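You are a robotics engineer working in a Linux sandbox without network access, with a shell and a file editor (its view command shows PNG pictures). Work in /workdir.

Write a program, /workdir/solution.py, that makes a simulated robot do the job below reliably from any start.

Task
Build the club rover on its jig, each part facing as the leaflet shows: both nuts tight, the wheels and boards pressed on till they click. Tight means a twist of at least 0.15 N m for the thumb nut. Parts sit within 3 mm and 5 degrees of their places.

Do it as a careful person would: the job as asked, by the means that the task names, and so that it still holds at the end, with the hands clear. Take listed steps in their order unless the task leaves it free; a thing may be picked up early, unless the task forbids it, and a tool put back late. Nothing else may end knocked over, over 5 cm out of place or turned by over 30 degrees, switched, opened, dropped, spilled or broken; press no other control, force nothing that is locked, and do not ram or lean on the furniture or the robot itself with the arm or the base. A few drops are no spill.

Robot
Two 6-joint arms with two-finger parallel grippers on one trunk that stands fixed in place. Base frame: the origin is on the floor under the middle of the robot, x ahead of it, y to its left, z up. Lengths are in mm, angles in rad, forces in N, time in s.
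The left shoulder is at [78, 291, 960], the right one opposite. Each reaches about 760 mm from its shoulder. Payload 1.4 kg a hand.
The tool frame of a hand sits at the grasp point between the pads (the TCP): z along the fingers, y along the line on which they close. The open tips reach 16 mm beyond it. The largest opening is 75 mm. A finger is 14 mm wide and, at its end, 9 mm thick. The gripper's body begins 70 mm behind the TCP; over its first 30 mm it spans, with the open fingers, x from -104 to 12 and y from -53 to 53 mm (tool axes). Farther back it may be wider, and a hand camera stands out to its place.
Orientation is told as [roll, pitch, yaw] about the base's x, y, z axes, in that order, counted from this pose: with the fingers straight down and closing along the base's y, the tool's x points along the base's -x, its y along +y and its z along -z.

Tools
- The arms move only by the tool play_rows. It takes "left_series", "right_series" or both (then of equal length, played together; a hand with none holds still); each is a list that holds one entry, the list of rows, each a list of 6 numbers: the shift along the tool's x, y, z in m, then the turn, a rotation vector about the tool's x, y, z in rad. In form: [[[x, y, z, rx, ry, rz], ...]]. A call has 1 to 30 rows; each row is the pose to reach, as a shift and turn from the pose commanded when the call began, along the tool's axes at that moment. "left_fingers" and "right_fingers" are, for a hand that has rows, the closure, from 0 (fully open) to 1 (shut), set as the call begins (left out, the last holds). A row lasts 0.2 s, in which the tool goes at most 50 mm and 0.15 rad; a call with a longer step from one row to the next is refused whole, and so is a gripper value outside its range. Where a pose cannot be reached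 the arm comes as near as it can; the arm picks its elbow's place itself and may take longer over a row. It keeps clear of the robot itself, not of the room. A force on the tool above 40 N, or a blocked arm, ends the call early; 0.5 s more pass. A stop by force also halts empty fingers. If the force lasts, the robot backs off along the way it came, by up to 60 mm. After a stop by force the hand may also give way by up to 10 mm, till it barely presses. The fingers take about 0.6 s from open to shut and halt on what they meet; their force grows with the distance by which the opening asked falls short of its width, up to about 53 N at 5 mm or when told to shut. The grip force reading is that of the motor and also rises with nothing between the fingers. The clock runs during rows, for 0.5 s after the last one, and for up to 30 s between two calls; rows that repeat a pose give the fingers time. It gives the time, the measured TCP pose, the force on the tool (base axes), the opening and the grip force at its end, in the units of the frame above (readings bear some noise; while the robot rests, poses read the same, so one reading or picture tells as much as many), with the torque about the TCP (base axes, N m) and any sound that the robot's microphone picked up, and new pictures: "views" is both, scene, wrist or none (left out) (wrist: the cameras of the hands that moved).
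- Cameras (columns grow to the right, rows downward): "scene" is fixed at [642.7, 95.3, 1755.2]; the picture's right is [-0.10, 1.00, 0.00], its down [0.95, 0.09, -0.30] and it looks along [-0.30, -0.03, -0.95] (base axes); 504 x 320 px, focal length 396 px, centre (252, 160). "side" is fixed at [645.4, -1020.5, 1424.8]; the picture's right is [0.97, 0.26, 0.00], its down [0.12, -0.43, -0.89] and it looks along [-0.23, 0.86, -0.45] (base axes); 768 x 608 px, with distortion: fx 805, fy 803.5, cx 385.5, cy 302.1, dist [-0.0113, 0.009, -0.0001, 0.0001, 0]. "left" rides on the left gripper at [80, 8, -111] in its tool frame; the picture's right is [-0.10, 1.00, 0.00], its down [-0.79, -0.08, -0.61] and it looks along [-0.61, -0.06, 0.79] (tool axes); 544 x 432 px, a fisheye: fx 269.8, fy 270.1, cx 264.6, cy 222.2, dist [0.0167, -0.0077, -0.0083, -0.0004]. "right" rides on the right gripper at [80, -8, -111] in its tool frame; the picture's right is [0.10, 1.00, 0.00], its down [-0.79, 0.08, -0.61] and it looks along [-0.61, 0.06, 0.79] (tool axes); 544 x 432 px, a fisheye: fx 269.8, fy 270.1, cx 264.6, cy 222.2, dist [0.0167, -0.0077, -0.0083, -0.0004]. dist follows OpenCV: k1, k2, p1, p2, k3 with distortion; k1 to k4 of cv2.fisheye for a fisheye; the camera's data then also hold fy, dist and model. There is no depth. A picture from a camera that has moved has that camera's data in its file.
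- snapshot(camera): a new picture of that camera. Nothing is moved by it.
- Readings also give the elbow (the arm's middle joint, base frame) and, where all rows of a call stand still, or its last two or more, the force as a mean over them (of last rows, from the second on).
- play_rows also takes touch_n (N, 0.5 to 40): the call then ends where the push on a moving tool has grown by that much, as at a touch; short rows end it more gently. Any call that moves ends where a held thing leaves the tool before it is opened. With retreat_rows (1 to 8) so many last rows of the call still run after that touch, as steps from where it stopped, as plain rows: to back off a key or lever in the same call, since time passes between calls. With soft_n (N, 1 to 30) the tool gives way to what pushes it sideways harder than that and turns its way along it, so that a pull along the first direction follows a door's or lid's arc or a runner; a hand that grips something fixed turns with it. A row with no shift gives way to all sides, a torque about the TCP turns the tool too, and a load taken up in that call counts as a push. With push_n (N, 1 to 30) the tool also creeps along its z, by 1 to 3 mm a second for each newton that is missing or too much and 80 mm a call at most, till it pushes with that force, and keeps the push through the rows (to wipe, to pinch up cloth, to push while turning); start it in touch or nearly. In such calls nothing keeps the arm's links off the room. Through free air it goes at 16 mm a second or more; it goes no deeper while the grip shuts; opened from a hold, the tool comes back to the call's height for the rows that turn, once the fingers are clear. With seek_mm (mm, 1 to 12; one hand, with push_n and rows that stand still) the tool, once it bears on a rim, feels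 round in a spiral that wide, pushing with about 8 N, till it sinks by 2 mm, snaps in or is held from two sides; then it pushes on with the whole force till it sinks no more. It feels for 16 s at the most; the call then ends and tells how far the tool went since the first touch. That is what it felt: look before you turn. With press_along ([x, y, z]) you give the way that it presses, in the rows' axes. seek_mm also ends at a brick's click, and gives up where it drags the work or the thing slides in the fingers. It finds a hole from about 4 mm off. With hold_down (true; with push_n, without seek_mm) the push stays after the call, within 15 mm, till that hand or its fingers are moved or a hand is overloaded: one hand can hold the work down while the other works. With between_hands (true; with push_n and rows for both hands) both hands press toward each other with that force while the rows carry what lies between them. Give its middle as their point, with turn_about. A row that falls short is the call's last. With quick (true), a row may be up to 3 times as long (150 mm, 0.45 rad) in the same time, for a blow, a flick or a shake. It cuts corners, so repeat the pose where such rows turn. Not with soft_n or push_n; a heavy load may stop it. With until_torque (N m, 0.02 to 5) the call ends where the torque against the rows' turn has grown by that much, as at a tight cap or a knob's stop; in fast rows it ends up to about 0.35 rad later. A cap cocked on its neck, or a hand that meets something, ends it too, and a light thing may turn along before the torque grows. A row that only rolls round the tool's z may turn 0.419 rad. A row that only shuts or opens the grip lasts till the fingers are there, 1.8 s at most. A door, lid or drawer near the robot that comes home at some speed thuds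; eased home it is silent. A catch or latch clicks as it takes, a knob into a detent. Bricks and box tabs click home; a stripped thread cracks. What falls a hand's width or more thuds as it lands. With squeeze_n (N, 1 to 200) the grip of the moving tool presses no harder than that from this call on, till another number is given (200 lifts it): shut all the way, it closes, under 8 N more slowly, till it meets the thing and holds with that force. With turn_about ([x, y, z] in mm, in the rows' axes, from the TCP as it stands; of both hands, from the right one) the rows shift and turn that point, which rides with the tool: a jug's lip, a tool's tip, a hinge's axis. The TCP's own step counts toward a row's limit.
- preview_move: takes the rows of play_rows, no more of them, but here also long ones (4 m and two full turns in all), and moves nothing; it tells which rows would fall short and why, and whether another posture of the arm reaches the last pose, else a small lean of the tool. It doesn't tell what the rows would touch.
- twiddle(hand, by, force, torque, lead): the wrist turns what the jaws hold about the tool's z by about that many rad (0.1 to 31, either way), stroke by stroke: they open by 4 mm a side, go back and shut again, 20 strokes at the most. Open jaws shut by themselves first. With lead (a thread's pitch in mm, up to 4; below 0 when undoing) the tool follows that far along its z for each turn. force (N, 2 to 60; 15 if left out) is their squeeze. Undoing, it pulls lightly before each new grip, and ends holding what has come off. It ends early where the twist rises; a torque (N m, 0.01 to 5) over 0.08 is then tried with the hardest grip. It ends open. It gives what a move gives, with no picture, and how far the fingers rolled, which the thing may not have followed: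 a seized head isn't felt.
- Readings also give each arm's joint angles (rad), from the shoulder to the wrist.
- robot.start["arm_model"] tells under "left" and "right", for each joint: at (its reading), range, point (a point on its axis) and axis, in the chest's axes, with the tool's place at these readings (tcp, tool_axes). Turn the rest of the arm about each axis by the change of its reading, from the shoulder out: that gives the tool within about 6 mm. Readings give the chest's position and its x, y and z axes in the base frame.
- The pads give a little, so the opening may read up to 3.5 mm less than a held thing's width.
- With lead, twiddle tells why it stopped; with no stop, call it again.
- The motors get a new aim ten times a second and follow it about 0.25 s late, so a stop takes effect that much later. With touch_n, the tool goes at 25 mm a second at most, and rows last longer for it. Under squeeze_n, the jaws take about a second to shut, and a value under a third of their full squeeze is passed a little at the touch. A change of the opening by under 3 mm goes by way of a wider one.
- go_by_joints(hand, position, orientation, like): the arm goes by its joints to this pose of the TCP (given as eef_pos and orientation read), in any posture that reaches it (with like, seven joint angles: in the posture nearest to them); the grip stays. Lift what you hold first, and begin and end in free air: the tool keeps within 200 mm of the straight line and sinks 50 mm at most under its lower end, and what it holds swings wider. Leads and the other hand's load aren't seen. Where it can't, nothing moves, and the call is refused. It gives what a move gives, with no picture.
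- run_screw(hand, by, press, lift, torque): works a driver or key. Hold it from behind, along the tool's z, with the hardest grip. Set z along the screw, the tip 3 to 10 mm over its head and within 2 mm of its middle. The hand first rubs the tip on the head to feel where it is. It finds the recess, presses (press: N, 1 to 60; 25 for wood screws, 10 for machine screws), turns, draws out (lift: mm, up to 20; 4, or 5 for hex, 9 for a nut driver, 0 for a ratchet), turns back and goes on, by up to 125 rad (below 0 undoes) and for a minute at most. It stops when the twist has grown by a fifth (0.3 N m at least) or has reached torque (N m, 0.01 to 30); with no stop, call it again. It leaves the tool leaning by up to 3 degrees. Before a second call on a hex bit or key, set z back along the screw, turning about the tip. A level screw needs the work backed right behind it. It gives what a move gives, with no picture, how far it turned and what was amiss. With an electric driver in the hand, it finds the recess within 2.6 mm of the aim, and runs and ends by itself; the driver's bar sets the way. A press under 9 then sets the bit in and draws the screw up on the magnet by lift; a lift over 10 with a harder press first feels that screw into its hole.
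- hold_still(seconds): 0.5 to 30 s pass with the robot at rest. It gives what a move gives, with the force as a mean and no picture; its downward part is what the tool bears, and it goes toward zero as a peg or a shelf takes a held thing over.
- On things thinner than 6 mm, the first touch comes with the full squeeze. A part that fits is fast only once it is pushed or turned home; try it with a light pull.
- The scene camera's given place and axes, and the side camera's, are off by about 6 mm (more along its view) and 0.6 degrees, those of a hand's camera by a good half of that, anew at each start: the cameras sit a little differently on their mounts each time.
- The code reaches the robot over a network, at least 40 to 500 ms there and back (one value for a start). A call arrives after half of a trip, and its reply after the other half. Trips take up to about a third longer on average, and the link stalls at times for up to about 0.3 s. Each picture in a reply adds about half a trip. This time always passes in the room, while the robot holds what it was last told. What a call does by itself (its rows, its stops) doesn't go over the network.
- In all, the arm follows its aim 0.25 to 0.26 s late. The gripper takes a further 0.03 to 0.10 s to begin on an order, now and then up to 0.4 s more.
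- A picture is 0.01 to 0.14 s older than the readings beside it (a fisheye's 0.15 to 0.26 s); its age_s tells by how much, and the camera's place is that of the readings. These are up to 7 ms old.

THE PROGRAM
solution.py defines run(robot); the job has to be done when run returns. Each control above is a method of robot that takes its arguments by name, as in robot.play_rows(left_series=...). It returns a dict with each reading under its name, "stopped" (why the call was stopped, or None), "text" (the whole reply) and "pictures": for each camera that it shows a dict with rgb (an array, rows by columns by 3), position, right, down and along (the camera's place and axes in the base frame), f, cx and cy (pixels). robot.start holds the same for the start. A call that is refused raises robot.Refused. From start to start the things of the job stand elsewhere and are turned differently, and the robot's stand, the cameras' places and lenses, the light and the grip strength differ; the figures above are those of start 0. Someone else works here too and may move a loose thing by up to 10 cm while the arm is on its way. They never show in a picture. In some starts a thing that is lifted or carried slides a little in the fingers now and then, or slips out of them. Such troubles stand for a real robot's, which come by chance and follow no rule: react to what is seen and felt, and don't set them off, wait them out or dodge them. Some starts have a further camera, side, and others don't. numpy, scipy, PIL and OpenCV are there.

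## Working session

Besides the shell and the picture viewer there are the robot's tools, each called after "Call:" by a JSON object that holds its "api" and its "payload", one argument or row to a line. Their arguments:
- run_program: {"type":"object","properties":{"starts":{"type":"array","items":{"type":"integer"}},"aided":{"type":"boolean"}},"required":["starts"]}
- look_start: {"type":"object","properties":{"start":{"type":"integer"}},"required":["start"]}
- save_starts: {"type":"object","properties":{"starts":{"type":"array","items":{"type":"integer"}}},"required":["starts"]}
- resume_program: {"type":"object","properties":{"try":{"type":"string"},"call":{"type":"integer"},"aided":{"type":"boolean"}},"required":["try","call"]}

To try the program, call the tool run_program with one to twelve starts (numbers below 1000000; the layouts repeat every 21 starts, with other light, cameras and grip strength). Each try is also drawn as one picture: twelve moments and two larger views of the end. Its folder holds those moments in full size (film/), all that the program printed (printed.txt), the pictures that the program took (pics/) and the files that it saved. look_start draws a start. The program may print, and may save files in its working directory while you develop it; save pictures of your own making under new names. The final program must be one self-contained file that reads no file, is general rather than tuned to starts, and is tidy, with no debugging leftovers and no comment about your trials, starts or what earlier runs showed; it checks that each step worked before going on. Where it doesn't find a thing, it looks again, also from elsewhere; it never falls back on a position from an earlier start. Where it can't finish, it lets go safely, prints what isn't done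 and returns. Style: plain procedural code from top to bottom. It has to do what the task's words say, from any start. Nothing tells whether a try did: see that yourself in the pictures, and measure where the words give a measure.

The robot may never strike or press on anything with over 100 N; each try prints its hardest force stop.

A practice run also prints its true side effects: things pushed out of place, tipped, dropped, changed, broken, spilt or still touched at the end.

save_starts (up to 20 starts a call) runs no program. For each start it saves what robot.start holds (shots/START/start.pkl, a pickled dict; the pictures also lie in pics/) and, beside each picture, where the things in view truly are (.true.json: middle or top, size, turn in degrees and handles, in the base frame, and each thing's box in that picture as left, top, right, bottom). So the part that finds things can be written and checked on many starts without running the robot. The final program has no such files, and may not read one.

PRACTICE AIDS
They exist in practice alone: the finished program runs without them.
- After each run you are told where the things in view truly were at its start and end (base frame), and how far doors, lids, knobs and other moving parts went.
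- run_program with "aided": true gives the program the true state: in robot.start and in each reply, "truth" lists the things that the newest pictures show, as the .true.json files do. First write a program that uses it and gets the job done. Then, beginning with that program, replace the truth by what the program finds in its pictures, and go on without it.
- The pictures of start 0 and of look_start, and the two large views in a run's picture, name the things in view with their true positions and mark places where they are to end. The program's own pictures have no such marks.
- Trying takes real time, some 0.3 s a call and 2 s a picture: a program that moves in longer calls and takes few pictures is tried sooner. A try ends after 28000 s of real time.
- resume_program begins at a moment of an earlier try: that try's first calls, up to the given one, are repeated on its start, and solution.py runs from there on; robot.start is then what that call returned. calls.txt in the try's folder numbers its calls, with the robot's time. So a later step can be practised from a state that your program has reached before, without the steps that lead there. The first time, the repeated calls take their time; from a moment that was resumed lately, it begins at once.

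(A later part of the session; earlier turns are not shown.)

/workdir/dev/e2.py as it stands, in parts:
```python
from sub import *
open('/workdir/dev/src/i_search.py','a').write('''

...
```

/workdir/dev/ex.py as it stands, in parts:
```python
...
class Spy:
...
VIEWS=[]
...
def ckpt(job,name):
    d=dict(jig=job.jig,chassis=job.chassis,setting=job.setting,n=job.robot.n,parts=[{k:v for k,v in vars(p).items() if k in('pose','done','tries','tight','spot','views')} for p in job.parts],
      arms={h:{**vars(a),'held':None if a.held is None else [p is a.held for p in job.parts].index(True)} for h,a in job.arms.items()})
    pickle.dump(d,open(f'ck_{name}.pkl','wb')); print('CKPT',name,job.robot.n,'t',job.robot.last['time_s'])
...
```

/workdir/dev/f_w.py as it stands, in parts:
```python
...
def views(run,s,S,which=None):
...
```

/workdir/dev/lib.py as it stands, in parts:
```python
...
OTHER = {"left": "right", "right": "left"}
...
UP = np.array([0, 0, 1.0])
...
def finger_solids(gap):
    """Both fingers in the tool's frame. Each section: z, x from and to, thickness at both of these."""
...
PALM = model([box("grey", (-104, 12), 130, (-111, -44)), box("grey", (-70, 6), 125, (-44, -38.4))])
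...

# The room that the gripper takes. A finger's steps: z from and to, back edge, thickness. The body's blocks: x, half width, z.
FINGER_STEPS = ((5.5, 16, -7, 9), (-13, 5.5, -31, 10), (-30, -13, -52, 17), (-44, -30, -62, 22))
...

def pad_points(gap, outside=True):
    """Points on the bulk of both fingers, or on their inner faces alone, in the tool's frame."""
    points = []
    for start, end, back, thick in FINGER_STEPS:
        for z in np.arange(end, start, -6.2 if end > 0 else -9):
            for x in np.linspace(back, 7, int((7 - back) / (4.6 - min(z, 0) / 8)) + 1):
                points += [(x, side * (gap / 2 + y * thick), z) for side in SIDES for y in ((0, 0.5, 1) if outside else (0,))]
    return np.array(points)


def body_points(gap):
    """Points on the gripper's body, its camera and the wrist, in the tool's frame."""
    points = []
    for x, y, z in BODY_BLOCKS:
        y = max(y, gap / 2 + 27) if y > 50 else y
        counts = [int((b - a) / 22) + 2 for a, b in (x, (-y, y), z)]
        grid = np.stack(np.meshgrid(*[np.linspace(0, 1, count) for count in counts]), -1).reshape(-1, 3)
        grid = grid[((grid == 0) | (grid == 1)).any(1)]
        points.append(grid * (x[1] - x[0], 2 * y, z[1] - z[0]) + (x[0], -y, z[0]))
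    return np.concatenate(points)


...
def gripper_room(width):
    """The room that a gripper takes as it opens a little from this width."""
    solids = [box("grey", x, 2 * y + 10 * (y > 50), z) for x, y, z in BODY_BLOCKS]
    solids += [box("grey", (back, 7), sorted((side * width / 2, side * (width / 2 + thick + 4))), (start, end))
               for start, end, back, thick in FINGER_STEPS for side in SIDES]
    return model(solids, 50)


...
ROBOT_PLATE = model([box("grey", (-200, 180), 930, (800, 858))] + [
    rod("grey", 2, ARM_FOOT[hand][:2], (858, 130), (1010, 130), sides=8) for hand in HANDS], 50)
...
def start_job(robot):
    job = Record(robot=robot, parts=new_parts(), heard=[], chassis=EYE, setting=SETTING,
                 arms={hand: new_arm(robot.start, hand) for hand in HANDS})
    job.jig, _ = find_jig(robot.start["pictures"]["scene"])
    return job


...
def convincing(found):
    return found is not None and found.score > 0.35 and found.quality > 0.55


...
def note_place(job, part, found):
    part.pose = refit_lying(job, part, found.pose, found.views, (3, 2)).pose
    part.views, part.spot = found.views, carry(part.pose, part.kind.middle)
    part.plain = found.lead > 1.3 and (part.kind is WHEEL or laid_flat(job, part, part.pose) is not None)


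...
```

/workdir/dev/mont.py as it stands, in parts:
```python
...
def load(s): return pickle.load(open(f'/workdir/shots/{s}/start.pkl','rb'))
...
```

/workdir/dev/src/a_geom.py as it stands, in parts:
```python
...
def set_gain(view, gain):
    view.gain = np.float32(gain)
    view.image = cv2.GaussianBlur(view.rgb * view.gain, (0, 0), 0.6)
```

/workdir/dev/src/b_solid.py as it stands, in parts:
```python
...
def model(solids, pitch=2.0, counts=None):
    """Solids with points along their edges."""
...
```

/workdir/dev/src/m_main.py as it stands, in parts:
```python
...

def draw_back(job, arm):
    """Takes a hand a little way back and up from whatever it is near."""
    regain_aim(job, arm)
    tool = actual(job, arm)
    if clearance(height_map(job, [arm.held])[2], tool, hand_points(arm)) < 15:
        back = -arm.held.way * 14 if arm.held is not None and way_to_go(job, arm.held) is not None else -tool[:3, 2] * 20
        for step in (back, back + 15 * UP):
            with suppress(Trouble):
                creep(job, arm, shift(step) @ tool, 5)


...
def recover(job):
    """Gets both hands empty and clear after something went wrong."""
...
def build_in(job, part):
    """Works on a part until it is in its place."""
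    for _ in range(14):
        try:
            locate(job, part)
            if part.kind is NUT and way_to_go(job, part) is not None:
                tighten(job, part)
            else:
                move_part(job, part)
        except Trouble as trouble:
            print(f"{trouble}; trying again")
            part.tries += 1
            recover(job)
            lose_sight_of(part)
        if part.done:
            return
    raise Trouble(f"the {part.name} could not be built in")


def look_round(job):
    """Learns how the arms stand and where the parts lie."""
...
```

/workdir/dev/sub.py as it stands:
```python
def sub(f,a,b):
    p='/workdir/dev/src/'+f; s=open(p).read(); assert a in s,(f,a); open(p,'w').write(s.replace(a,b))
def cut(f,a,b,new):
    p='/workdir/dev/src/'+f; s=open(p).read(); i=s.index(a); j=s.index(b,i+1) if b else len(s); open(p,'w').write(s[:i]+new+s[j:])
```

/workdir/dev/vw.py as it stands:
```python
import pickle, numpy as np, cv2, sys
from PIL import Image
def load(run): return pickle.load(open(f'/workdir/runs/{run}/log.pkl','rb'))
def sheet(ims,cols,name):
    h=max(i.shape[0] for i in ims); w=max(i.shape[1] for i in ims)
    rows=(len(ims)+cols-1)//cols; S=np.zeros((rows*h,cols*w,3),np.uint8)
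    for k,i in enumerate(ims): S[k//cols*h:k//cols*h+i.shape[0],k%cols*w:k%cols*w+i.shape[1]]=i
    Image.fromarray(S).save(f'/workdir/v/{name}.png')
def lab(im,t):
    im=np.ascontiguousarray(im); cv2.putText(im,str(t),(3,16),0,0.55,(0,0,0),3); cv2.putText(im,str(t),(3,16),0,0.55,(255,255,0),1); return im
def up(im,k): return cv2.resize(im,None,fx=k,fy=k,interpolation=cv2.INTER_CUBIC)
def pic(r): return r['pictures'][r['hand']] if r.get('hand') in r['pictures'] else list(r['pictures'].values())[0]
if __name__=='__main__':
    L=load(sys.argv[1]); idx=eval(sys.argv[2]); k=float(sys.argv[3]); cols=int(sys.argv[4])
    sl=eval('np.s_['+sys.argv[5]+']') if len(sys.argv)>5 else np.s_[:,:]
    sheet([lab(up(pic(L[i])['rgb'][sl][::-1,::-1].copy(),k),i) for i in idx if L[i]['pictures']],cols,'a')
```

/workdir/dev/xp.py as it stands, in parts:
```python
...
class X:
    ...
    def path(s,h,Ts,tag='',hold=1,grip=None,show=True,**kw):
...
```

```bash
cd /workdir/dev; cat ex.py; cat dv.py; cat t9.py; cat build.py; ls ../runs/034_*/*.pkl -la
```

```text
# experiment helpers: truth-aided starts and logging
from dv import *
import lib, time
class Spy:
    def __init__(s,r): s.r=r; s.start=r.start; s.Refused=r.Refused; s.last=r.start; s.n=0; s.loud=True
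    def __getattr__(s,name):
        def f(**k):
            rep=getattr(s.r,name)(**k); s.n+=1
            if name!='snapshot':
                s.last=rep
                extra=[l for l in rep['text'].split('\n') if l and not l.startswith(('left_','right_','chest','time','left joints','right joints','truth'))]
                if extra and s.loud: print(' >>',s.n,[e[:150] for e in extra],end=' ')
            return rep
        return f
VIEWS=[]
_hv=lib.hand_view
def hv(job,arm,p):
    v=_hv(job,arm,p); v.tool=actual(job,arm); v.gap=arm.gap; v.q=arm.q; v.call=job.robot.n; v.parts=[(p.name,p.pose) for p in job.parts]; VIEWS.append(v); return v
lib.hand_view=hv
def save():
    out=[]
    for v in VIEWS: out.append(Record(**{**vars(v),'image':None}))
    pickle.dump(out,open('views.pkl','wb'))
def loadviews(run):
    V=pickle.load(open(f'/workdir/runs/{run}/views.pkl','rb'))
    for v in V: set_gain(v,v.gain)
    return V
def survey0(job):
    out=[]
    for arm in job.arms.values(): travel(job,arm,REST[arm.hand])
    for arm,k in zip(job.arms.values(),(-1,1)):
        vs=[]
        for tg in((k*60,0,760),(k*170,-60,760),(k*280,20,760)):
            q,sg,far=viewpoints(job,arm,np.array(tg,float),(260,300,340,400))
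            travel(job,arm,q[(far/200+sg[:,2]+.3*norm(q-arm.q)).argmin()]); vs.append(look(job,arm))
        calibrate_mount(arm,vs); out+=vs
        travel(job,arm,REST[arm.hand])
    return out
NAMES={'battery holder':'battery holder','motor':'gear motor','clamp':'motor clamp','thumb nut':'thumb nut','wheel':'drive wheel','controller':'controller board','line sensor':'line sensor','sonar':'sonar module'}
def aided(job,s,views):
    X=lambda a:turn(0,np.radians(a))
    for p in job.parts:
        c,a,t=truth(s,NAMES[p.kind.name])[max(p.side,0)]; R=pose_of(p.home[:3,:3],(0,0,0))
        if p.kind in(MOTOR,WHEEL,CLAMP): tries=[R]
        else: tries=[turn(2,a+k*np.pi/2)@Q for k in range(4 if p.kind is not NUT else 1) for Q in([EYE] if t<3 else [X(t),X(-t),turn(1,np.radians(t)),turn(1,-np.radians(t))])]
        f=max((fit_edges(p.kind.shape,shift(c)@Q@shift(-p.kind.middle),views,[(SETTING,EYE)],(3,3,3,.1,.1,.1),(5,2),shift(p.kind.middle)) for Q in tries),key=lambda f:f.score)
        p.pose=f.pose
    print()
def rel(T,H):
    d=to_step(inverse(shift(H[:3,3]))@T@inverse(pose_of(H[:3,:3],(0,0,0)))); return np.r_[d[:3],np.degrees(d[3:])].round(1)
def wrench(job,arm):
    r=job.robot.last; R=job.jig[:3,:3].T; return np.r_[R@np.array(r.get(arm.hand+'_mean force',r[arm.hand+'_wrist_force'])),R@np.array(r[arm.hand+'_wrist_torque'])]
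def ckpt(job,name):
    d=dict(jig=job.jig,chassis=job.chassis,setting=job.setting,n=job.robot.n,parts=[{k:v for k,v in vars(p).items() if k in('pose','done','tries','tight','spot','views')} for p in job.parts],
      arms={h:{**vars(a),'held':None if a.held is None else [p is a.held for p in job.parts].index(True)} for h,a in job.arms.items()})
    pickle.dump(d,open(f'ck_{name}.pkl','wb')); print('CKPT',name,job.robot.n,'t',job.robot.last['time_s'])
def restore(robot,run,name):
    d=pickle.load(open(f'/workdir/runs/{run}/ck_{name}.pkl','rb')); job=Record(robot=Spy(robot) if robot else None,heard=[],jig=d['jig'],chassis=d.get('chassis',EYE),setting=d.get('setting',SETTING),parts=new_parts(),arms={})
    if robot: job.robot.n=d['n']
    for p,e in zip(job.parts,d['parts']): vars(p).update(e)
    for h,a in d['arms'].items():
        job.arms[h]=Record(**{'lead':np.zeros(6),**a})
        if a['held'] is not None: job.arms[h].held=job.parts[a['held']]
    return job
def layout(robot):
    T=robot.start['truth']; T=T['things'] if isinstance(T,dict) else T
    c=np.array([t['centre'] for t in T if t['name']=='battery holder'][0])
    return int(np.argmin([norm(c-[t['centre'] for t in things(s) if t['name']=='battery holder'][0]) for s in range(21)]))
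def show(T):
    z=T[:3,2]; return f"c{'XYZ'[abs(T[:3,1]).argmax()]} t{np.degrees(np.arccos(-z[2])):.0f}@{np.degrees(np.arctan2(z[1],z[0])):.0f}"
lib.rel,lib.show,lib.wrench=rel,show,wrench
def attempt(job,k):
    p=job.parts[k]
    try:
        for n in range(3):
            if not p.done: move_part(job,p)
    except Trouble as e:
        print('TROUBLE',e)
        if any(a.held for a in job.arms.values()): raise
    ckpt(job,str(k+1))
# dev helpers on top of lib
from lib import *
import pickle, sys
from vw import sheet, lab, up, load
from tab import things, frame
np.set_printoptions(precision=2,suppress=True,linewidth=170)
def board(s):
    o,a,R=frame(things(s%21)); a=np.round(a/(np.pi/4))*np.pi/4
    return shift(np.round(o))@turn(2,a)
def truth(s,name):
    B=board(s); out=[]
    for t in things(s):
        if t['name']==name: out.append((carry(inverse(B),np.array(t['centre'],float)),np.radians(t['yaw'])-np.arctan2(B[1,0],B[0,0]),t['tilt']))
    return sorted(out,key=lambda o:o[0][0])
def crop(v,p,r,k=400,scene=(),only=None,gain=1.15):
    P=carry(inverse(v.pose),np.asarray(p,float)); D=norm(P); d=P/D; x=unit(np.cross(d,v.pose[2,:3])); y=np.cross(d,x)
    g=np.linspace(-r,r,k); X,Y=np.meshgrid(g,g); u=project(v,P+X[...,None]*x+Y[...,None]*y).astype(np.float32)
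    im=np.clip(cv2.remap(v.rgb,u,None,cv2.INTER_CUBIC)*v.gain*gain,0,255).astype(np.uint8); scene=list(scene)
    for j,(S,T) in enumerate(scene):
        if only is not None and j not in only: continue
        R=rays(v,outline(v,S,T,scene[:j]+scene[j+1:]+v.near)[1]); R=R[R@d>.2]; R=R*(D/(R@d))[:,None]
        for a,b in zip(R@x,R@y): cv2.circle(im,(int((a+r)/(2*r)*(k-1)*8),int((b+r)/(2*r)*(k-1)*8)),7,(255,0,255),-1,cv2.LINE_AA,3)
    return im
def full(v,scene=(),k=1,only=None):
    im=np.clip(v.rgb*v.gain,0,255).astype(np.uint8); im=up(im,k); scene=list(scene)
    for j,(S,T) in enumerate(scene):
        if only is not None and j not in only: continue
        for u in outline(v,S,T,scene[:j]+scene[j+1:]+v.near)[1]: cv2.circle(im,tuple(np.round(((u+.5)*k-.5)*8).astype(int)),5,(255,0,255),-1,cv2.LINE_AA,3)
    return im[::-1,::-1].copy() if v.fisheye else im
def refine(build,par,free,obs,reaches=(4,3,2,2),spread=(3,3,3,.03,.03,.03),step=1.5,psig=2.):
    """obs: Record(view,T,g,others)"""
    par=dict(par); p0=np.array([par[k] for k in free]); h=np.array([.1,.1,.1,.001,.001,.001]); steps=[from_step(e) for e in np.diag(h)]
    groups=sorted({o.g for o in obs}); nf=len(free); B=lambda p:build(Record(**p))
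    for reach in reaches:
        S=model(B(par),step); seen=[edge_candidates(o.view,S,o.T,o.others,reach) for o in obs]
        dS=[(model(B({**par,k:par[k]+.05}),step,S.counts).points-S.points)/.05 for k in free]; pts=S.points.copy()
        for sigma in np.geomspace(reach*0.6,0.5,5):
            N=nf+6*len(groups); H=np.diag(np.r_[np.full(nf,1/psig**2),np.tile(1/np.array(spread)**2,len(groups))]); b=np.zeros(N); b[:nf]=(p0-[par[k] for k in free])/psig**2; rs=[];ws=[]
            for o,(i,u,n,pos,power) in zip(obs,seen):
                v=o.view; A=inverse(v.pose)@o.T; X=pts[i]; u0=project(v,carry(A,X)); g=groups.index(o.g)
                J=np.stack([((project(v,carry(A,X+d[i]*.05))-u0)*n).sum(1)/.05 for d in dS]+[((project(v,carry(A@e,X))-u0)*n).sum(1)/hh for e,hh in zip(steps,h)],1)
                r,w=pull_of_edges(((u0-u)*n).sum(1),pos,power,sigma); rs.append(r);ws.append(w); w=w/sigma**2; ix=np.r_[np.arange(nf),nf+6*g+np.arange(6)]
                H[np.ix_(ix,ix)]+=J.T@(J*w[:,None]); b[ix]+=J.T@(w*r)
            x=np.linalg.solve(H,b)
            for k,d,e in zip(free,dS,x): par[k]+=e; pts+=d*e
            for o in obs: g=groups.index(o.g); o.T=o.T@from_step(x[nf+6*g:nf+6*g+6])
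    sd=np.sqrt(np.diag(np.linalg.inv(H))); rs,ws=np.concatenate(rs),np.concatenate(ws)
    print('rms',np.sqrt((ws*rs**2).sum()/ws.sum()).round(2),'inl',ws.mean().round(2),', '.join(f'{k}={par[k]:.1f}'+(f'(±{s:.1f})' if s>.25 else '') for k,s in zip(free,sd)))
    return par
def colours(obs,S):
    acc={}; names=list(PAINTS)
    for o in obs:
        v=o.view; c=project(v,carry(inverse(v.pose)@o.T,S.corners)); lo,hi=np.maximum(c.min(0),0).astype(int),np.minimum(c.max(0),[543,431]).astype(int)
        if (hi<=lo+2).any(): continue
        U=np.stack(np.meshgrid(np.arange(lo[0],hi[0]),np.arange(lo[1],hi[1])),-1)
        _,paint,thing,_=cast([(S,o.T)]+o.others+v.near,v.pose,rays(v,U.reshape(-1,2))); paint=np.where((thing==0)&in_picture(v,U.reshape(-1,2)),paint,-1).reshape(U.shape[:2]).astype(np.float32)
        ok=(cv2.erode(paint,np.ones((3,3)))==cv2.dilate(paint,np.ones((3,3))))
        for p in np.unique(paint[ok]):
            if p>=0: acc.setdefault(names[int(p)],[]).append(v.image[lo[1]:hi[1],lo[0]:hi[0]][ok&(paint==p)])
    for k,a in acc.items():
        a=np.concatenate(a); t=tone(a); print(k,len(a),np.median(a,0).round().astype(int),'sd',(1.48*np.median(abs(t-np.median(t,0)),0)).round(1),end='; ')
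    print()
def oldviews():
    V=pickle.load(open('/workdir/dev/V.pkl','rb')); out={}
    for run,vs in V.items():
        for (i,h),p in vs.items():
            v=new_view(p,shift(0,0,-1)@p['pose']); set_gain(v,p['gain']*[82/80,118/120,1.01]); v.hand=h; v.gap=p['gap']; v.score=p['score']; out[run[:3]+run[9:],i,h[0]]=v
    return out
def newviews(f='V2.pkl'):
    V=pickle.load(open('/workdir/dev/'+f,'rb'))
    for v in V.values(): set_gain(v,v.gain)
    return {k:v for k,v in V.items() if v.sure}
from t3 import *
import lib
def posed(s):
    try: return pickle.load(open(f'/tmp/posed{s}.pkl','rb'))
    except FileNotFoundError: pass
    job,V=load_survey(s); out=[]
    for p in job.parts:
        c=truth(s%21,NAMES[p.kind.name])[max(p.side,0)][0]; f=search_pose(job,p,V,c,[]); out.append(f.pose if f is not None and f.score>.3 else None)
    pickle.dump(out,open(f'/tmp/posed{s}.pkl','wb')); return out
def desc(m):
    o=f'{m.arm.hand[0].upper()}{m.width:.0f} {show(m.start@m.grasp)}>{show(m.goal@m.grasp)}'
    return o+(' OVER '+desc(m.taker) if m.taker else '' if m.final else ' LAY')
if __name__=='__main__':
  ks=eval(sys.argv[1])
  for s in map(int,sys.argv[2:]):
    job=restore(None,f'032_start{s}','0'); P=posed(s)
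    for p,T in zip(job.parts,P): p.pose=T
    for k,p in enumerate(job.parts):
        if k in ks and p.pose is not None:
            t=time.time()
            try: m=plan_move(job,p); print(s%21,p.name,f'{m.cost:.1f}',desc(m),f'{time.time()-t:.0f}s')
            except Trouble as e: print(s%21,e,p.pose[:3,3].round(),p.pose[2,:3].round(2),f'{time.time()-t:.0f}s')
        p.pose=p.home
import glob
open('/workdir/dev/lib.py','w').write(''.join(open(f).read() for f in sorted(glob.glob('/workdir/dev/src/*.py'))))
-rw-r--r-- 1 agent agent 16974174 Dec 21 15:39 ../runs/034_start10/views.pkl
-rw-r--r-- 1 agent agent     2325 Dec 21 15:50 ../runs/034_start11/touch.pkl
-rw-r--r-- 1 agent agent 17709738 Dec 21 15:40 ../runs/034_start15/views.pkl
-rw-r--r-- 1 agent agent 14031751 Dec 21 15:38 ../runs/034_start16/views.pkl
-rw-r--r-- 1 agent agent 23594278 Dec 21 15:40 ../runs/034_start17/views.pkl
-rw-r--r-- 1 agent agent 40512504 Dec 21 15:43 ../runs/034_start18/views.pkl
-rw-r--r-- 1 agent agent 16974333 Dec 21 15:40 ../runs/034_start19/views.pkl
```

```bash
cd /workdir/dev; cat sub.py; cat t3.py | head -30; cat t10.py; cat t11.py; cat > /tmp/e.py <<'EOF'
from sub import *
cut('c_parts','# The room that the gripper takes.','def pad_points','''# The room that a finger takes, in steps: z from and to, back edge, thickness.
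FINGER_STEPS = ((5.5, 16, -7, 9), (-13, 5.5, -31, 10), (-30, -13, -52, 17), (-44, -30, -62, 22))


def body_blocks(gap):
    """The room that the fingers' bases, the gripper's body, the wrist and the camera take: x, half width and z of each block."""
    return (((-97, 8), gap / 2 + 24, (-70, -44)), ((-104, 12), max(54, gap / 2 + 24), (-100, -70)), ((-95, 5), 50, (-200, -100)),
            ((66, 90), 17, (-136, -104)), ((92, 104), 17, (-136, -121)), ((12, 66), 12, (-130, -112)))


''')
sub('c_parts','''    for x, y, z in BODY_BLOCKS:
        y = max(y, gap / 2 + 27) if y > 50 else y
''','''    for x, y, z in body_blocks(gap):
''')
sub('c_parts','''[box("grey", x, 2 * y + 10 * (y > 50), z) for x, y, z in BODY_BLOCKS]''','''[box("grey", x, 2 * y, z) for x, y, z in body_blocks(width + 8)]''')
sub('i_search','found.score > 0.35 and found.quality > 0.55','(found.score > 0.35 and found.quality > 0.55 or found.score > 0.43 and found.colour > 0.3)')
sub('i_search','part.kind is WHEEL or laid_flat','part.kind in (WHEEL, CLAMP) or laid_flat')
EOF
echo; grep -n "def " sub.py
```

```text
def sub(f,a,b):
    p='/workdir/dev/src/'+f; s=open(p).read(); assert a in s,(f,a); open(p,'w').write(s.replace(a,b))
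def cut(f,a,b,new):
    p='/workdir/dev/src/'+f; s=open(p).read(); i=s.index(a); j=s.index(b,i+1) if b else len(s); open(p,'w').write(s[:i]+new+s[j:])
from ex import *
import time,glob
def load_survey(s):
    run=f'032_start{s}'; job=restore(None,run,'0'); V=loadviews(run); return job,V
if __name__=='__main__':
  for s in map(int,sys.argv[1:]):
    job,V=load_survey(s); print('==',s,s%21)
    for p in job.parts:
        if p.side>0: continue
        t=time.time(); spots=likely_spots(job,p.kind,V,[],4); t1=time.time()-t; T=truth(s%21,NAMES[p.kind.name]); o=f'{p.kind.name[:6]} {t1:.1f}'
        for sp in spots:
            t=time.time(); f=search_pose(job,p,V,sp,[])
            if f is None: o+=' none'; continue
            c=carry(f.pose,p.kind.middle); d=min(norm(c-x[0]) for x in T); d0=min(norm(sp-x[0]) for x in T)
            o+=f' | d{d0:.0f}>{d:.1f} e{f.score:.2f} c{f.colour:.2f}'+(f' 2nd{sorted(x.quality for x in job.fits)[-2]/max(f.quality,1e-3):.2f}' if d<10 else '')
        print(o,f'{time.time()-t:.1f}s')
from t9 import *
def diag(job,p,poses,slack=5,lift=(0,0,25)):
    maps=height_map(job,[p]); G=grasps_for(p.kind)
    for arm in job.arms.values():
        tools=(poses[:,None]@G.poses).reshape(-1,4,4); W=np.tile(G.widths,len(poses)); ok=tools[:,2,2]<-.3
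        tools,W=tools[ok],W[ok]
        room=np.min([solve(job,arm,t)[1] for t in (tools,shift(lift)@tools,tools@shift(0,0,-35))],0)
        body=np.zeros(len(W)); fing=body.copy()
        for w in np.unique(W):
            (b,_,_,_),(f,_,_,_)=hand_hull(w,slack); m=W==w; body[m]=clearance(maps[1],tools[m],b); fing[m]=clearance(maps[0],tools[m],f)
        good=(room>.035)&(body>3)&(fing>1); m=np.minimum(np.minimum((room-.035)*100,body-3),(fing-1)*3); i=m.argmax()
        print('  ',arm.hand,'ok',good.sum(),{float(w):int(good[W==w].sum()) for w in np.unique(W[good])},'best',W[i],show(tools[i]),f'room{room[i]:.2f} body{body[i]:.1f} fing{fing[i]:.1f}')
if __name__=='__main__':
  k=int(sys.argv[1])
  for s in map(int,sys.argv[2:]):
    job=restore(None,f'032_start{s}','0'); P=posed(s)
    for j,(p,T) in enumerate(zip(job.parts,P)): p.pose=T if j>=k else p.home
    p=job.parts[k]; print(s%21,p.pose[:3,3].round(),p.pose[:3,0].round(2),p.pose[2,:3].round(2),'base',(job.jig@p.pose)[:2,3].round())
    diag(job,p,p.pose@p.kind.turns); diag(job,p,p.home@p.kind.turns,2,(0,0,14))
from t10 import *
for s in (105,106,107,108,110,111,112,113,114,117,118,119):
    job=restore(None,f'032_start{s}','0'); P=posed(s)
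    for p,T in zip(job.parts,P): p.pose=T
    for stage in (0,1):
      for k,p in enumerate(job.parts):
        if p.pose is None: stage or print(s%21,p.name,'unknown'); continue
        maps=height_map(job,[p]); G=grasps_for(p.kind)
        n=sum(np.isfinite(grasp_costs(job,arm,G,p.pose@p.kind.turns,maps)[0]).sum() for arm in job.arms.values())
        if n==0:
            print(s%21,'early' if not stage else 'in turn',p.name,p.pose[:3,3].round(),p.pose[:3,0].round(2),p.pose[2,:3].round(2),'base',(job.jig@p.pose)[:2,3].round())
            if not stage: diag(job,p,p.pose@p.kind.turns)
        if stage: p.pose=p.home

1:def sub(f,a,b):
3:def cut(f,a,b,new):
```

```bash
cd /workdir/dev; export OMP_NUM_THREADS=1 OPENBLAS_NUM_THREADS=1; sed -i "s/'c_parts'/'c_parts.py'/; s/'i_search'/'i_search.py'/" /tmp/e.py; cp /tmp/e.py e_tmp.py; python3 e_tmp.py && python3 build.py
python3 - <<'EOF'
s=open('/workdir/dev/ex.py').read()
a=s.index('def save():'); b=s.index('def survey0')
s=s[:a]+'''def slim(v):
    return Record(**{**vars(v),'image':None,'rgb':cv2.imencode('.jpg',v.rgb,[cv2.IMWRITE_JPEG_QUALITY,97,cv2.IMWRITE_JPEG_SAMPLING_FACTOR,cv2.IMWRITE_JPEG_SAMPLING_FACTOR_444])[1],'near':[],'nearp':[T for _,T in v.near],'ogap':getattr(v,'ogap',75)})
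def fat(v):
    if v.rgb.ndim<3:
        v.rgb=cv2.imdecode(v.rgb,1); P=v.nearp
        v.near=list(zip([PALM,model(finger_solids(v.gap),20),PALM,model(finger_solids(v.ogap),20),ROBOT_PLATE],P))
    set_gain(v,v.gain); return v
def save():
    pickle.dump([slim(v) for v in VIEWS],open('views.pkl','wb'))
def loadviews(run):
    return [fat(v) for v in pickle.load(open(f'/workdir/runs/{run}/views.pkl','rb'))]
'''+s[b:]
s=s.replace("v.call=job.robot.n;","v.call=job.robot.n; v.ogap=job.arms[OTHER[arm.hand]].gap; v.chassis=job.chassis;")
s=s.replace("""parts=[{k:v for k,v in vars(p).items() if k in('pose','done','tries','tight','spot','views')} for p in job.parts]""","""parts=[{k:[slim(x) for x in v] if k=='views' else v for k,v in vars(p).items() if k in('pose','done','tries','fast','spot','views','plain','origin')} for p in job.parts]""")
s=s.replace("for p,e in zip(job.parts,d['parts']): vars(p).update(e)","for p,e in zip(job.parts,d['parts']): vars(p).update(e); p.views=[fat(v) for v in p.views]")
a=s.index('def survey0'); b=s.index('NAMES=')
s=s[:a]+s[b:]
a=s.index('def aided'); b=s.index('def rel')
s=s[:a]+s[b:]
s=s[:s.index('def attempt')]+'''def trial(robot,which,first=None):
    import traceback
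    job=first or start_job(Spy(robot))
    try:
        if first is None: look_round(job); ckpt(job,'0')
        for k in which:
            try: build_in(job,job.parts[k])
            except Trouble as e: print('GAVE UP',e); recover(job)
            ckpt(job,str(k+1))
    except Exception: traceback.print_exc(file=sys.stdout)
    save(); print('DONE',[(p.name[:8],p.done) for k,p in enumerate(job.parts) if k in which],'t',job.robot.last['time_s'])
    return job
'''
open('/workdir/dev/ex.py','w').write(s)
EOF
cat > ../solution.py <<'EOF'
import sys; sys.path.insert(0,'/workdir/dev')
from ex import *
def run(robot):
    trial(robot,[8,9,10])
EOF
sed -i 's/for _ in range(14):/for _ in range(TRIES):/' src/m_main.py; sed -i 's/^def draw_back/TRIES = 5\n\n\ndef draw_back/' src/m_main.py; python3 build.py; timeout 500 python3 t9.py [8,9,10] 106 107 110 112 117
```

```text
1 controller 5.4 R44 cX t25@89>cY t25@150 LAY 4s
1 no grasp leads from where the sonar lies to its place [352. 102. 760.] [0.07 1.   0.05] 9s
2 controller 1.4 R44 cX t17@109>cX t15@90 0s
2 line sensor 2.2 R29 cY t20@-138>cY t20@180 2s
2 sonar 10.1 R16 cX t10@66>cX t56@100 OVER L45 cY t50@-7>cX t10@90 3s
5 controller 1.2 R44 cX t10@131>cX t10@90 0s
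5 no grasp leads from where the line sensor lies to its place [310. 151. 774.] [-0.01  0.    1.  ] 0s
5 no grasp leads from where the sonar lies to its place [335. -28. 761.] [0.01 1.   0.05] 7s
7 controller 6.6 R44 cX t36@107>cY t31@150 LAY 3s
7 line sensor 1.0 L29 cY t1@82>cY t0@0 0s
7 no grasp leads from where the sonar lies to its place [190. 102. 761.] [ 0.01  1.   -0.02] 4s
12 controller 2.9 R52 cX t32@51>cY t35@180 0s
12 line sensor 0.9 R29 cY t5@44>cY t5@180 0s
12 no grasp leads from where the sonar lies to its place [ 139. -118.  762.] [0.03 1.   0.07] 8s
```

Call:
{"api": "run_program", "payload": {
  "starts": [2,12]
}}

```text
start 2: the program ran to its end; ended at 360 s after 187 calls; force stops 0; side effects: none; picture: runs/035_start2/film.png
truly, at the start (base frame, mm): battery holder middle [597.0, 331.0, 760.0], turned 14.0 degrees; gear motor middle [451.0, 136.0, 761.0], turned 84.0 degrees; gear motor middle [450.0, -177.0, 761.0], turned 96.0 degrees; motor clamp middle [446.0, 240.0, 762.0], turned -90.0 degrees; thumb nut middle [367.0, 11.0, 757.0], turned 96.0 degrees; thumb nut middle [525.0, 365.0, 747.0], turned -70.0 degrees; drive wheel middle [590.0, 140.0, 778.0], turned 180.0 degrees; drive wheel middle [590.0, -180.0, 778.0], turned 0.0 degrees; controller board middle [363.0, -268.0, 762.0], turned -73.0 degrees; line sensor middle [425.0, -361.0, 762.0], turned -46.0 degrees; sonar module middle [559.0, -425.0, 747.0], turned -5.0 degrees; rover chassis middle [525.0, -20.0, 787.0], turned -90.0 degrees; green work board middle [516.0, -20.0, 757.0], turned -90.0 degrees; yellow banana plug middle [620.0, 424.0, 746.0], turned -95.0 degrees; yellow banana plug middle [620.0, 464.0, 746.0], turned 91.0 degrees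; red banana plug middle [620.0, 400.0, 746.0], turned 117.0 degrees
truly, at the end (base frame, mm): battery holder middle [597.0, 331.0, 760.0], turned 14.0 degrees; gear motor middle [451.0, 136.0, 761.0], turned 83.0 degrees; gear motor middle [450.0, -177.0, 761.0], turned 96.0 degrees; motor clamp middle [446.0, 240.0, 762.0], turned -90.0 degrees; thumb nut middle [367.0, 11.0, 757.0], turned 96.0 degrees; thumb nut middle [525.0, 365.0, 747.0], turned -70.0 degrees; drive wheel middle [590.0, 140.0, 778.0], turned 180.0 degrees; drive wheel middle [590.0, -180.0, 778.0], turned 0.0 degrees; controller board middle [505.0, -20.0, 789.0], turned -90.0 degrees; line sensor middle [435.0, -20.0, 779.0], turned -90.0 degrees; sonar module middle [466.0, 81.0, 758.0], turned -29.0 degrees; rover chassis middle [525.0, -20.0, 787.0], turned -90.0 degrees; green work board middle [516.0, -20.0, 757.0], turned -90.0 degrees; rover leaflet middle [815.0, 44.0, 873.0], turned -89.0 degrees; red banana plug middle [620.0, 360.0, 746.0], turned 94.0 degrees
7 cY t20@-136 cY t20@180 2.3 t 106.5
 refit 0.68 [0.68 2.8 ] [-0.2  0.1 -0.2  0.  -0.  -0.1] close [ 0.4  0.  -0.3] gap 28.1 28.7
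 grip 0.63 133 [-0.1  0.2 -0.4 -0.1 -1.4 -0. ]
 watch 260 0.0 [ 0.8 -0.5 -0.3] grip 0.56 374 [-0.7 -0.9  1.2 -0.9 -0.7 -0.1]
  hover [-0.5 -0.1  7.7  0.1 -0.2 -0.2]  [-0.5 -0.5  3.4]  [-0.2 -0.2  3.5]  [0.6 0.2 3.8]  [-1.9  0.3 -0.9]  True
 >> 67 ['heard: snap']   push 2 [-0.2  0.6 -2.3 -0.2  0.1 -0.2] [ 0.9 -1.3  3.4] ['snap']
 END 0.57 [0.7 0.4 1.1] chassis [ 0.2 -0.4 -0. ] ['snap']
CKPT 10 72 t 138.8
## sonar right 15.6 cX t11@56 cX t56@100 9.9 t 138.8
 refit 0.55 [0.56 1.1 ] [ 0.   0.  -0.2  0.  -0.  -0.2] close [-0.2 -0.   0.7] gap 21.5 15.6
the sonar is not between the fingers; trying again
 closely sonar [406.  34. 747.] [0.52 1.53 3.17]
## sonar right 15.6 cX t12@54 cX t56@100 10.1 t 164.4
 refit 0.53 [0.58 1.03] [ 0.1 -0.  -0.1 -0.  -0.   0. ] close [-0.1 -1.  -0.7] gap 14.3 15.6
## over to 45.0 cY t50@-7 cX t10@90
 grip 0.42 174 [-5.3  1.6  7.2 -1.  -0.  -2.5]
 offered 0.49 172 [ 0.4 -5.5 -3.5 -2.8 -2.9  1.8]
 offered 0.54 162 [-0.6 -0.9  1.6 -0.6 -2.1 -0.3]
 close [ 0.  -0.2  0.3] gap 43.6 45.0
the right arm finds no clear way; trying again
 closely sonar [ -7. -98. 889.] [0.26 0.19 2.77]
 closely sonar [ 85. -70. 763.] [0.55 1.29 1.43]
## sonar right 15.6 cY t41@154 cZ t45@145 9.8 t 249.2
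 refit 0.57 [0.6  2.18] [ 0.1 -0.1 -0.1 -0.2 -0.2  0. ] close [-0.1 -0.7  0.4] gap 14.1 15.6
## over to 45.0 cY t35@-30 cX t10@90
 grip 0.57 267 [ 0.4  0.8  1.9  1.3 -3.1  2.8]
a pose is out of the left arm's reach; trying again
 grip 0.66 266 [ 0.4  0.1 -0.2 -0.   0.9  0.2]
 closely sonar [ 85. -70. 763.] [0.61 2.06 1.32]
## sonar right 15.6 cY t43@162 cZ t78@84 10.2 t 289.6
 refit 0.6 [0.6  2.12] [-0.1  0.  -0.   0.   0.3 -0. ] close [-0.3  0.7  0.1] gap 21.1 15.6
the sonar is not between the fingers; trying again
 closely sonar [ 85. -72. 763.] [0.6  2.02 1.28]
## sonar right 15.6 cY t42@152 cZ t45@145 9.8 t 315.4
 refit 0.6 [0.6  2.23] [-0.  -0.  -0.   0.1  0.2  0.1] close [ 0.7 -1.1  0.1] gap 14.2 15.6
## over to 45.0 cY t35@-30 cX t10@90
 grip 0.28 277 [-2.1 -0.   3.4 -0.1 -6.4 -2.5]
 offered 0.46 184 [-1.6 -1.  -0.1  0.4 -2.3  7.2]
 offered 0.49 171 [ 0.2 -0.2  1.4  0.5 -3.1  0.7]
 close [ 0.  -0.4 -0.1] gap 44.2 45.0
the right arm finds no clear way; trying again
 >> 182 ['heard: thud'] GAVE UP the sonar could not be built in
CKPT 11 187 t 360.4
DONE [('controll', np.True_), ('line sen', np.True_), ('sonar', False)] t 360.4

start 12: the program ran to its end; ended at 738 s after 358 calls; force stops 0; side effects: rv chassis tipped; rv chassis was pushed out of place; rv line is still touched; picture: runs/035_start12/film.png
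truly, at the start (base frame, mm): battery holder middle [517.0, 147.0, 760.0], turned 92.0 degrees; gear motor middle [451.0, 86.0, 761.0], turned 83.0 degrees; gear motor middle [451.0, -227.0, 761.0], turned 94.0 degrees; motor clamp middle [446.0, 190.0, 762.0], turned -90.0 degrees; thumb nut middle [349.0, 78.0, 748.0], turned -1.0 degrees; thumb nut middle [514.0, 66.0, 757.0], turned -159.0 degrees; drive wheel middle [590.0, 90.0, 778.0], turned 180.0 degrees; drive wheel middle [589.0, -230.0, 778.0], turned 0.0 degrees; controller board middle [658.0, -332.0, 762.0], turned 147.0 degrees; line sensor middle [377.0, -408.0, 762.0], turned 125.0 degrees; sonar module middle [403.0, -208.0, 758.0], turned 75.0 degrees; rover chassis middle [525.0, -70.0, 787.0], turned -90.0 degrees; green work board middle [516.0, -70.0, 757.0], turned -90.0 degrees; black banana plug middle [620.0, 438.0, 746.0], turned 112.0 degrees; yellow banana plug middle [620.0, 414.0, 746.0], turned 91.0 degrees; black banana plug middle [620.0, 478.0, 746.0], turned 91.0 degrees
truly, at the end (base frame, mm): battery holder middle [517.0, 147.0, 760.0], turned 92.0 degrees; gear motor middle [450.0, 86.0, 761.0], turned 82.0 degrees; gear motor middle [451.0, -226.0, 761.0], turned 97.0 degrees; motor clamp middle [446.0, 190.0, 762.0], turned -90.0 degrees; thumb nut middle [349.0, 78.0, 747.0], turned -1.0 degrees; thumb nut middle [514.0, 66.0, 757.0], turned -159.0 degrees; drive wheel middle [593.0, 121.0, 765.0], turned 103.0 degrees; drive wheel middle [591.0, -233.0, 778.0], turned 25.0 degrees; controller board middle [389.0, -77.0, 762.0], turned 179.0 degrees; line sensor middle [486.0, 96.0, 977.0], turned 148.0 degrees; sonar module middle [403.0, -208.0, 758.0], turned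 75.0 degrees; green work board middle [516.0, -70.0, 757.0], turned -90.0 degrees; rover chassis middle [574.0, -119.0, 770.0], turned -137.0 degrees; red banana plug middle [620.0, 310.0, 746.0], turned 94.0 degrees; red banana plug middle [620.0, 350.0, 746.0], turned 117.0 degrees; rover leaflet middle [795.0, -36.0, 873.0], turned -92.0 degrees
truly, parts that move: brown mailer front wall turns from 90 (shut) to 0 (open) degrees: 0 at the start, 0 to 0 on the way, 0 at the end; brown mailer right front ear turns from 90 (shut) to 0 (open) degrees: -0 at the start, -0 to -0 on the way, -0 at the end; brown mailer left front ear turns from 90 (shut) to 0 (open) degrees: -0 at the start, -0 to -0 on the way, -0 at the end
goal)
    ~~~~~~^^^^^^^^^^^^^^^^^^^^^^^^^^
  File "/workdir/dev/lib.py", line 1932, in put_in
    creep(job, arm, on_way(job, arm, seat, part.stroke - part.drop + 9))
    ~~~~~^^^^^^^^^^^^^^^^^^^^^^^^^^^^^^^^^^^^^^^^^^^^^^^^^^^^^^^^^^^^^^^
  File "/workdir/dev/lib.py", line 1008, in creep
    q = joints_for(job, arm, goal)
  File "/workdir/dev/lib.py", line 1002, in joints_for
    raise Trouble(f"a pose is out of the {arm.hand} arm's reach")
lib.Trouble: a pose is out of the right arm's reach

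During handling of the above exception, another exception occurred:

Traceback (most recent call last):
  File "/workdir/dev/ex.py", line 61, in trial
    try: build_in(job,job.parts[k])
         ~~~~~~~~^^^^^^^^^^^^^^^^^^
  File "/workdir/dev/lib.py", line 2101, in build_in
    recover(job)
    ~~~~~~~^^^^^
  File "/workdir/dev/lib.py", line 2083, in recover
    put_aside(job, arm)
    ~~~~~~~~~^^^^^^^^^^
  File "/workdir/dev/lib.py", line 2065, in put_aside
    lay_down(job, arm, pose if np.isfinite(cost) else part.origin)
    ~~~~~~~~^^^^^^^^^^^^^^^^^^^^^^^^^^^^^^^^^^^^^^^^^^^^^^^^^^^^^^
  File "/workdir/dev/lib.py", line 1761, in lay_down
    check_grip(job, arm, [look(job, arm)])
    ~~~~~~~~~~^^^^^^^^^^^^^^^^^^^^^^^^^^^^
  File "/workdir/dev/lib.py", line 1717, in check_grip
    found = refit_held(job, arm, views)
  File "/workdir/dev/lib.py", line 1208, in refit_held
    found = fit(np.zeros(6))
  File "/workdir/dev/lib.py", line 1206, in fit
    return fit_edges(arm.held.kind.shape, actual(job, arm) @ grip, views, surroundings(job, arm.held),
  File "/workdir/dev/lib.py", line 634, in fit_edges
    information, pull = belief.copy(), -belief @ to_step(inverse(prior @ pivot) @ pose @ pivot)
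                                                 ~~~~~~~^^^^^^^^^^^^^^^^^^^^^^^^^^^^^^^^^^^^^^^
  File "/workdir/dev/lib.py", line 66, in to_step
    return np.concatenate([pose[..., :3, 3], Rotation.from_matrix(pose[..., :3, :3]).as_rotvec()], -1)
                                             ~~~~~~~~~~~~~~~~~~~~^^^^^^^^^^^^^^^^^^^
  File "scipy/spatial/transform/_rotation.pyx", line 1143, in scipy.spatial.transform._rotation.Rotation.from_matrix
ValueError: Non-positive determinant (left-handed or null coordinate frame) in rotation matrix 0: [[ 22.66   2.01  96.03]
 [  2.01   0.18   8.54]
 [ 96.03   8.54 406.98]].
DONE [('controll', np.False_), ('line sen', False), ('sonar', False)] t 736.9
```

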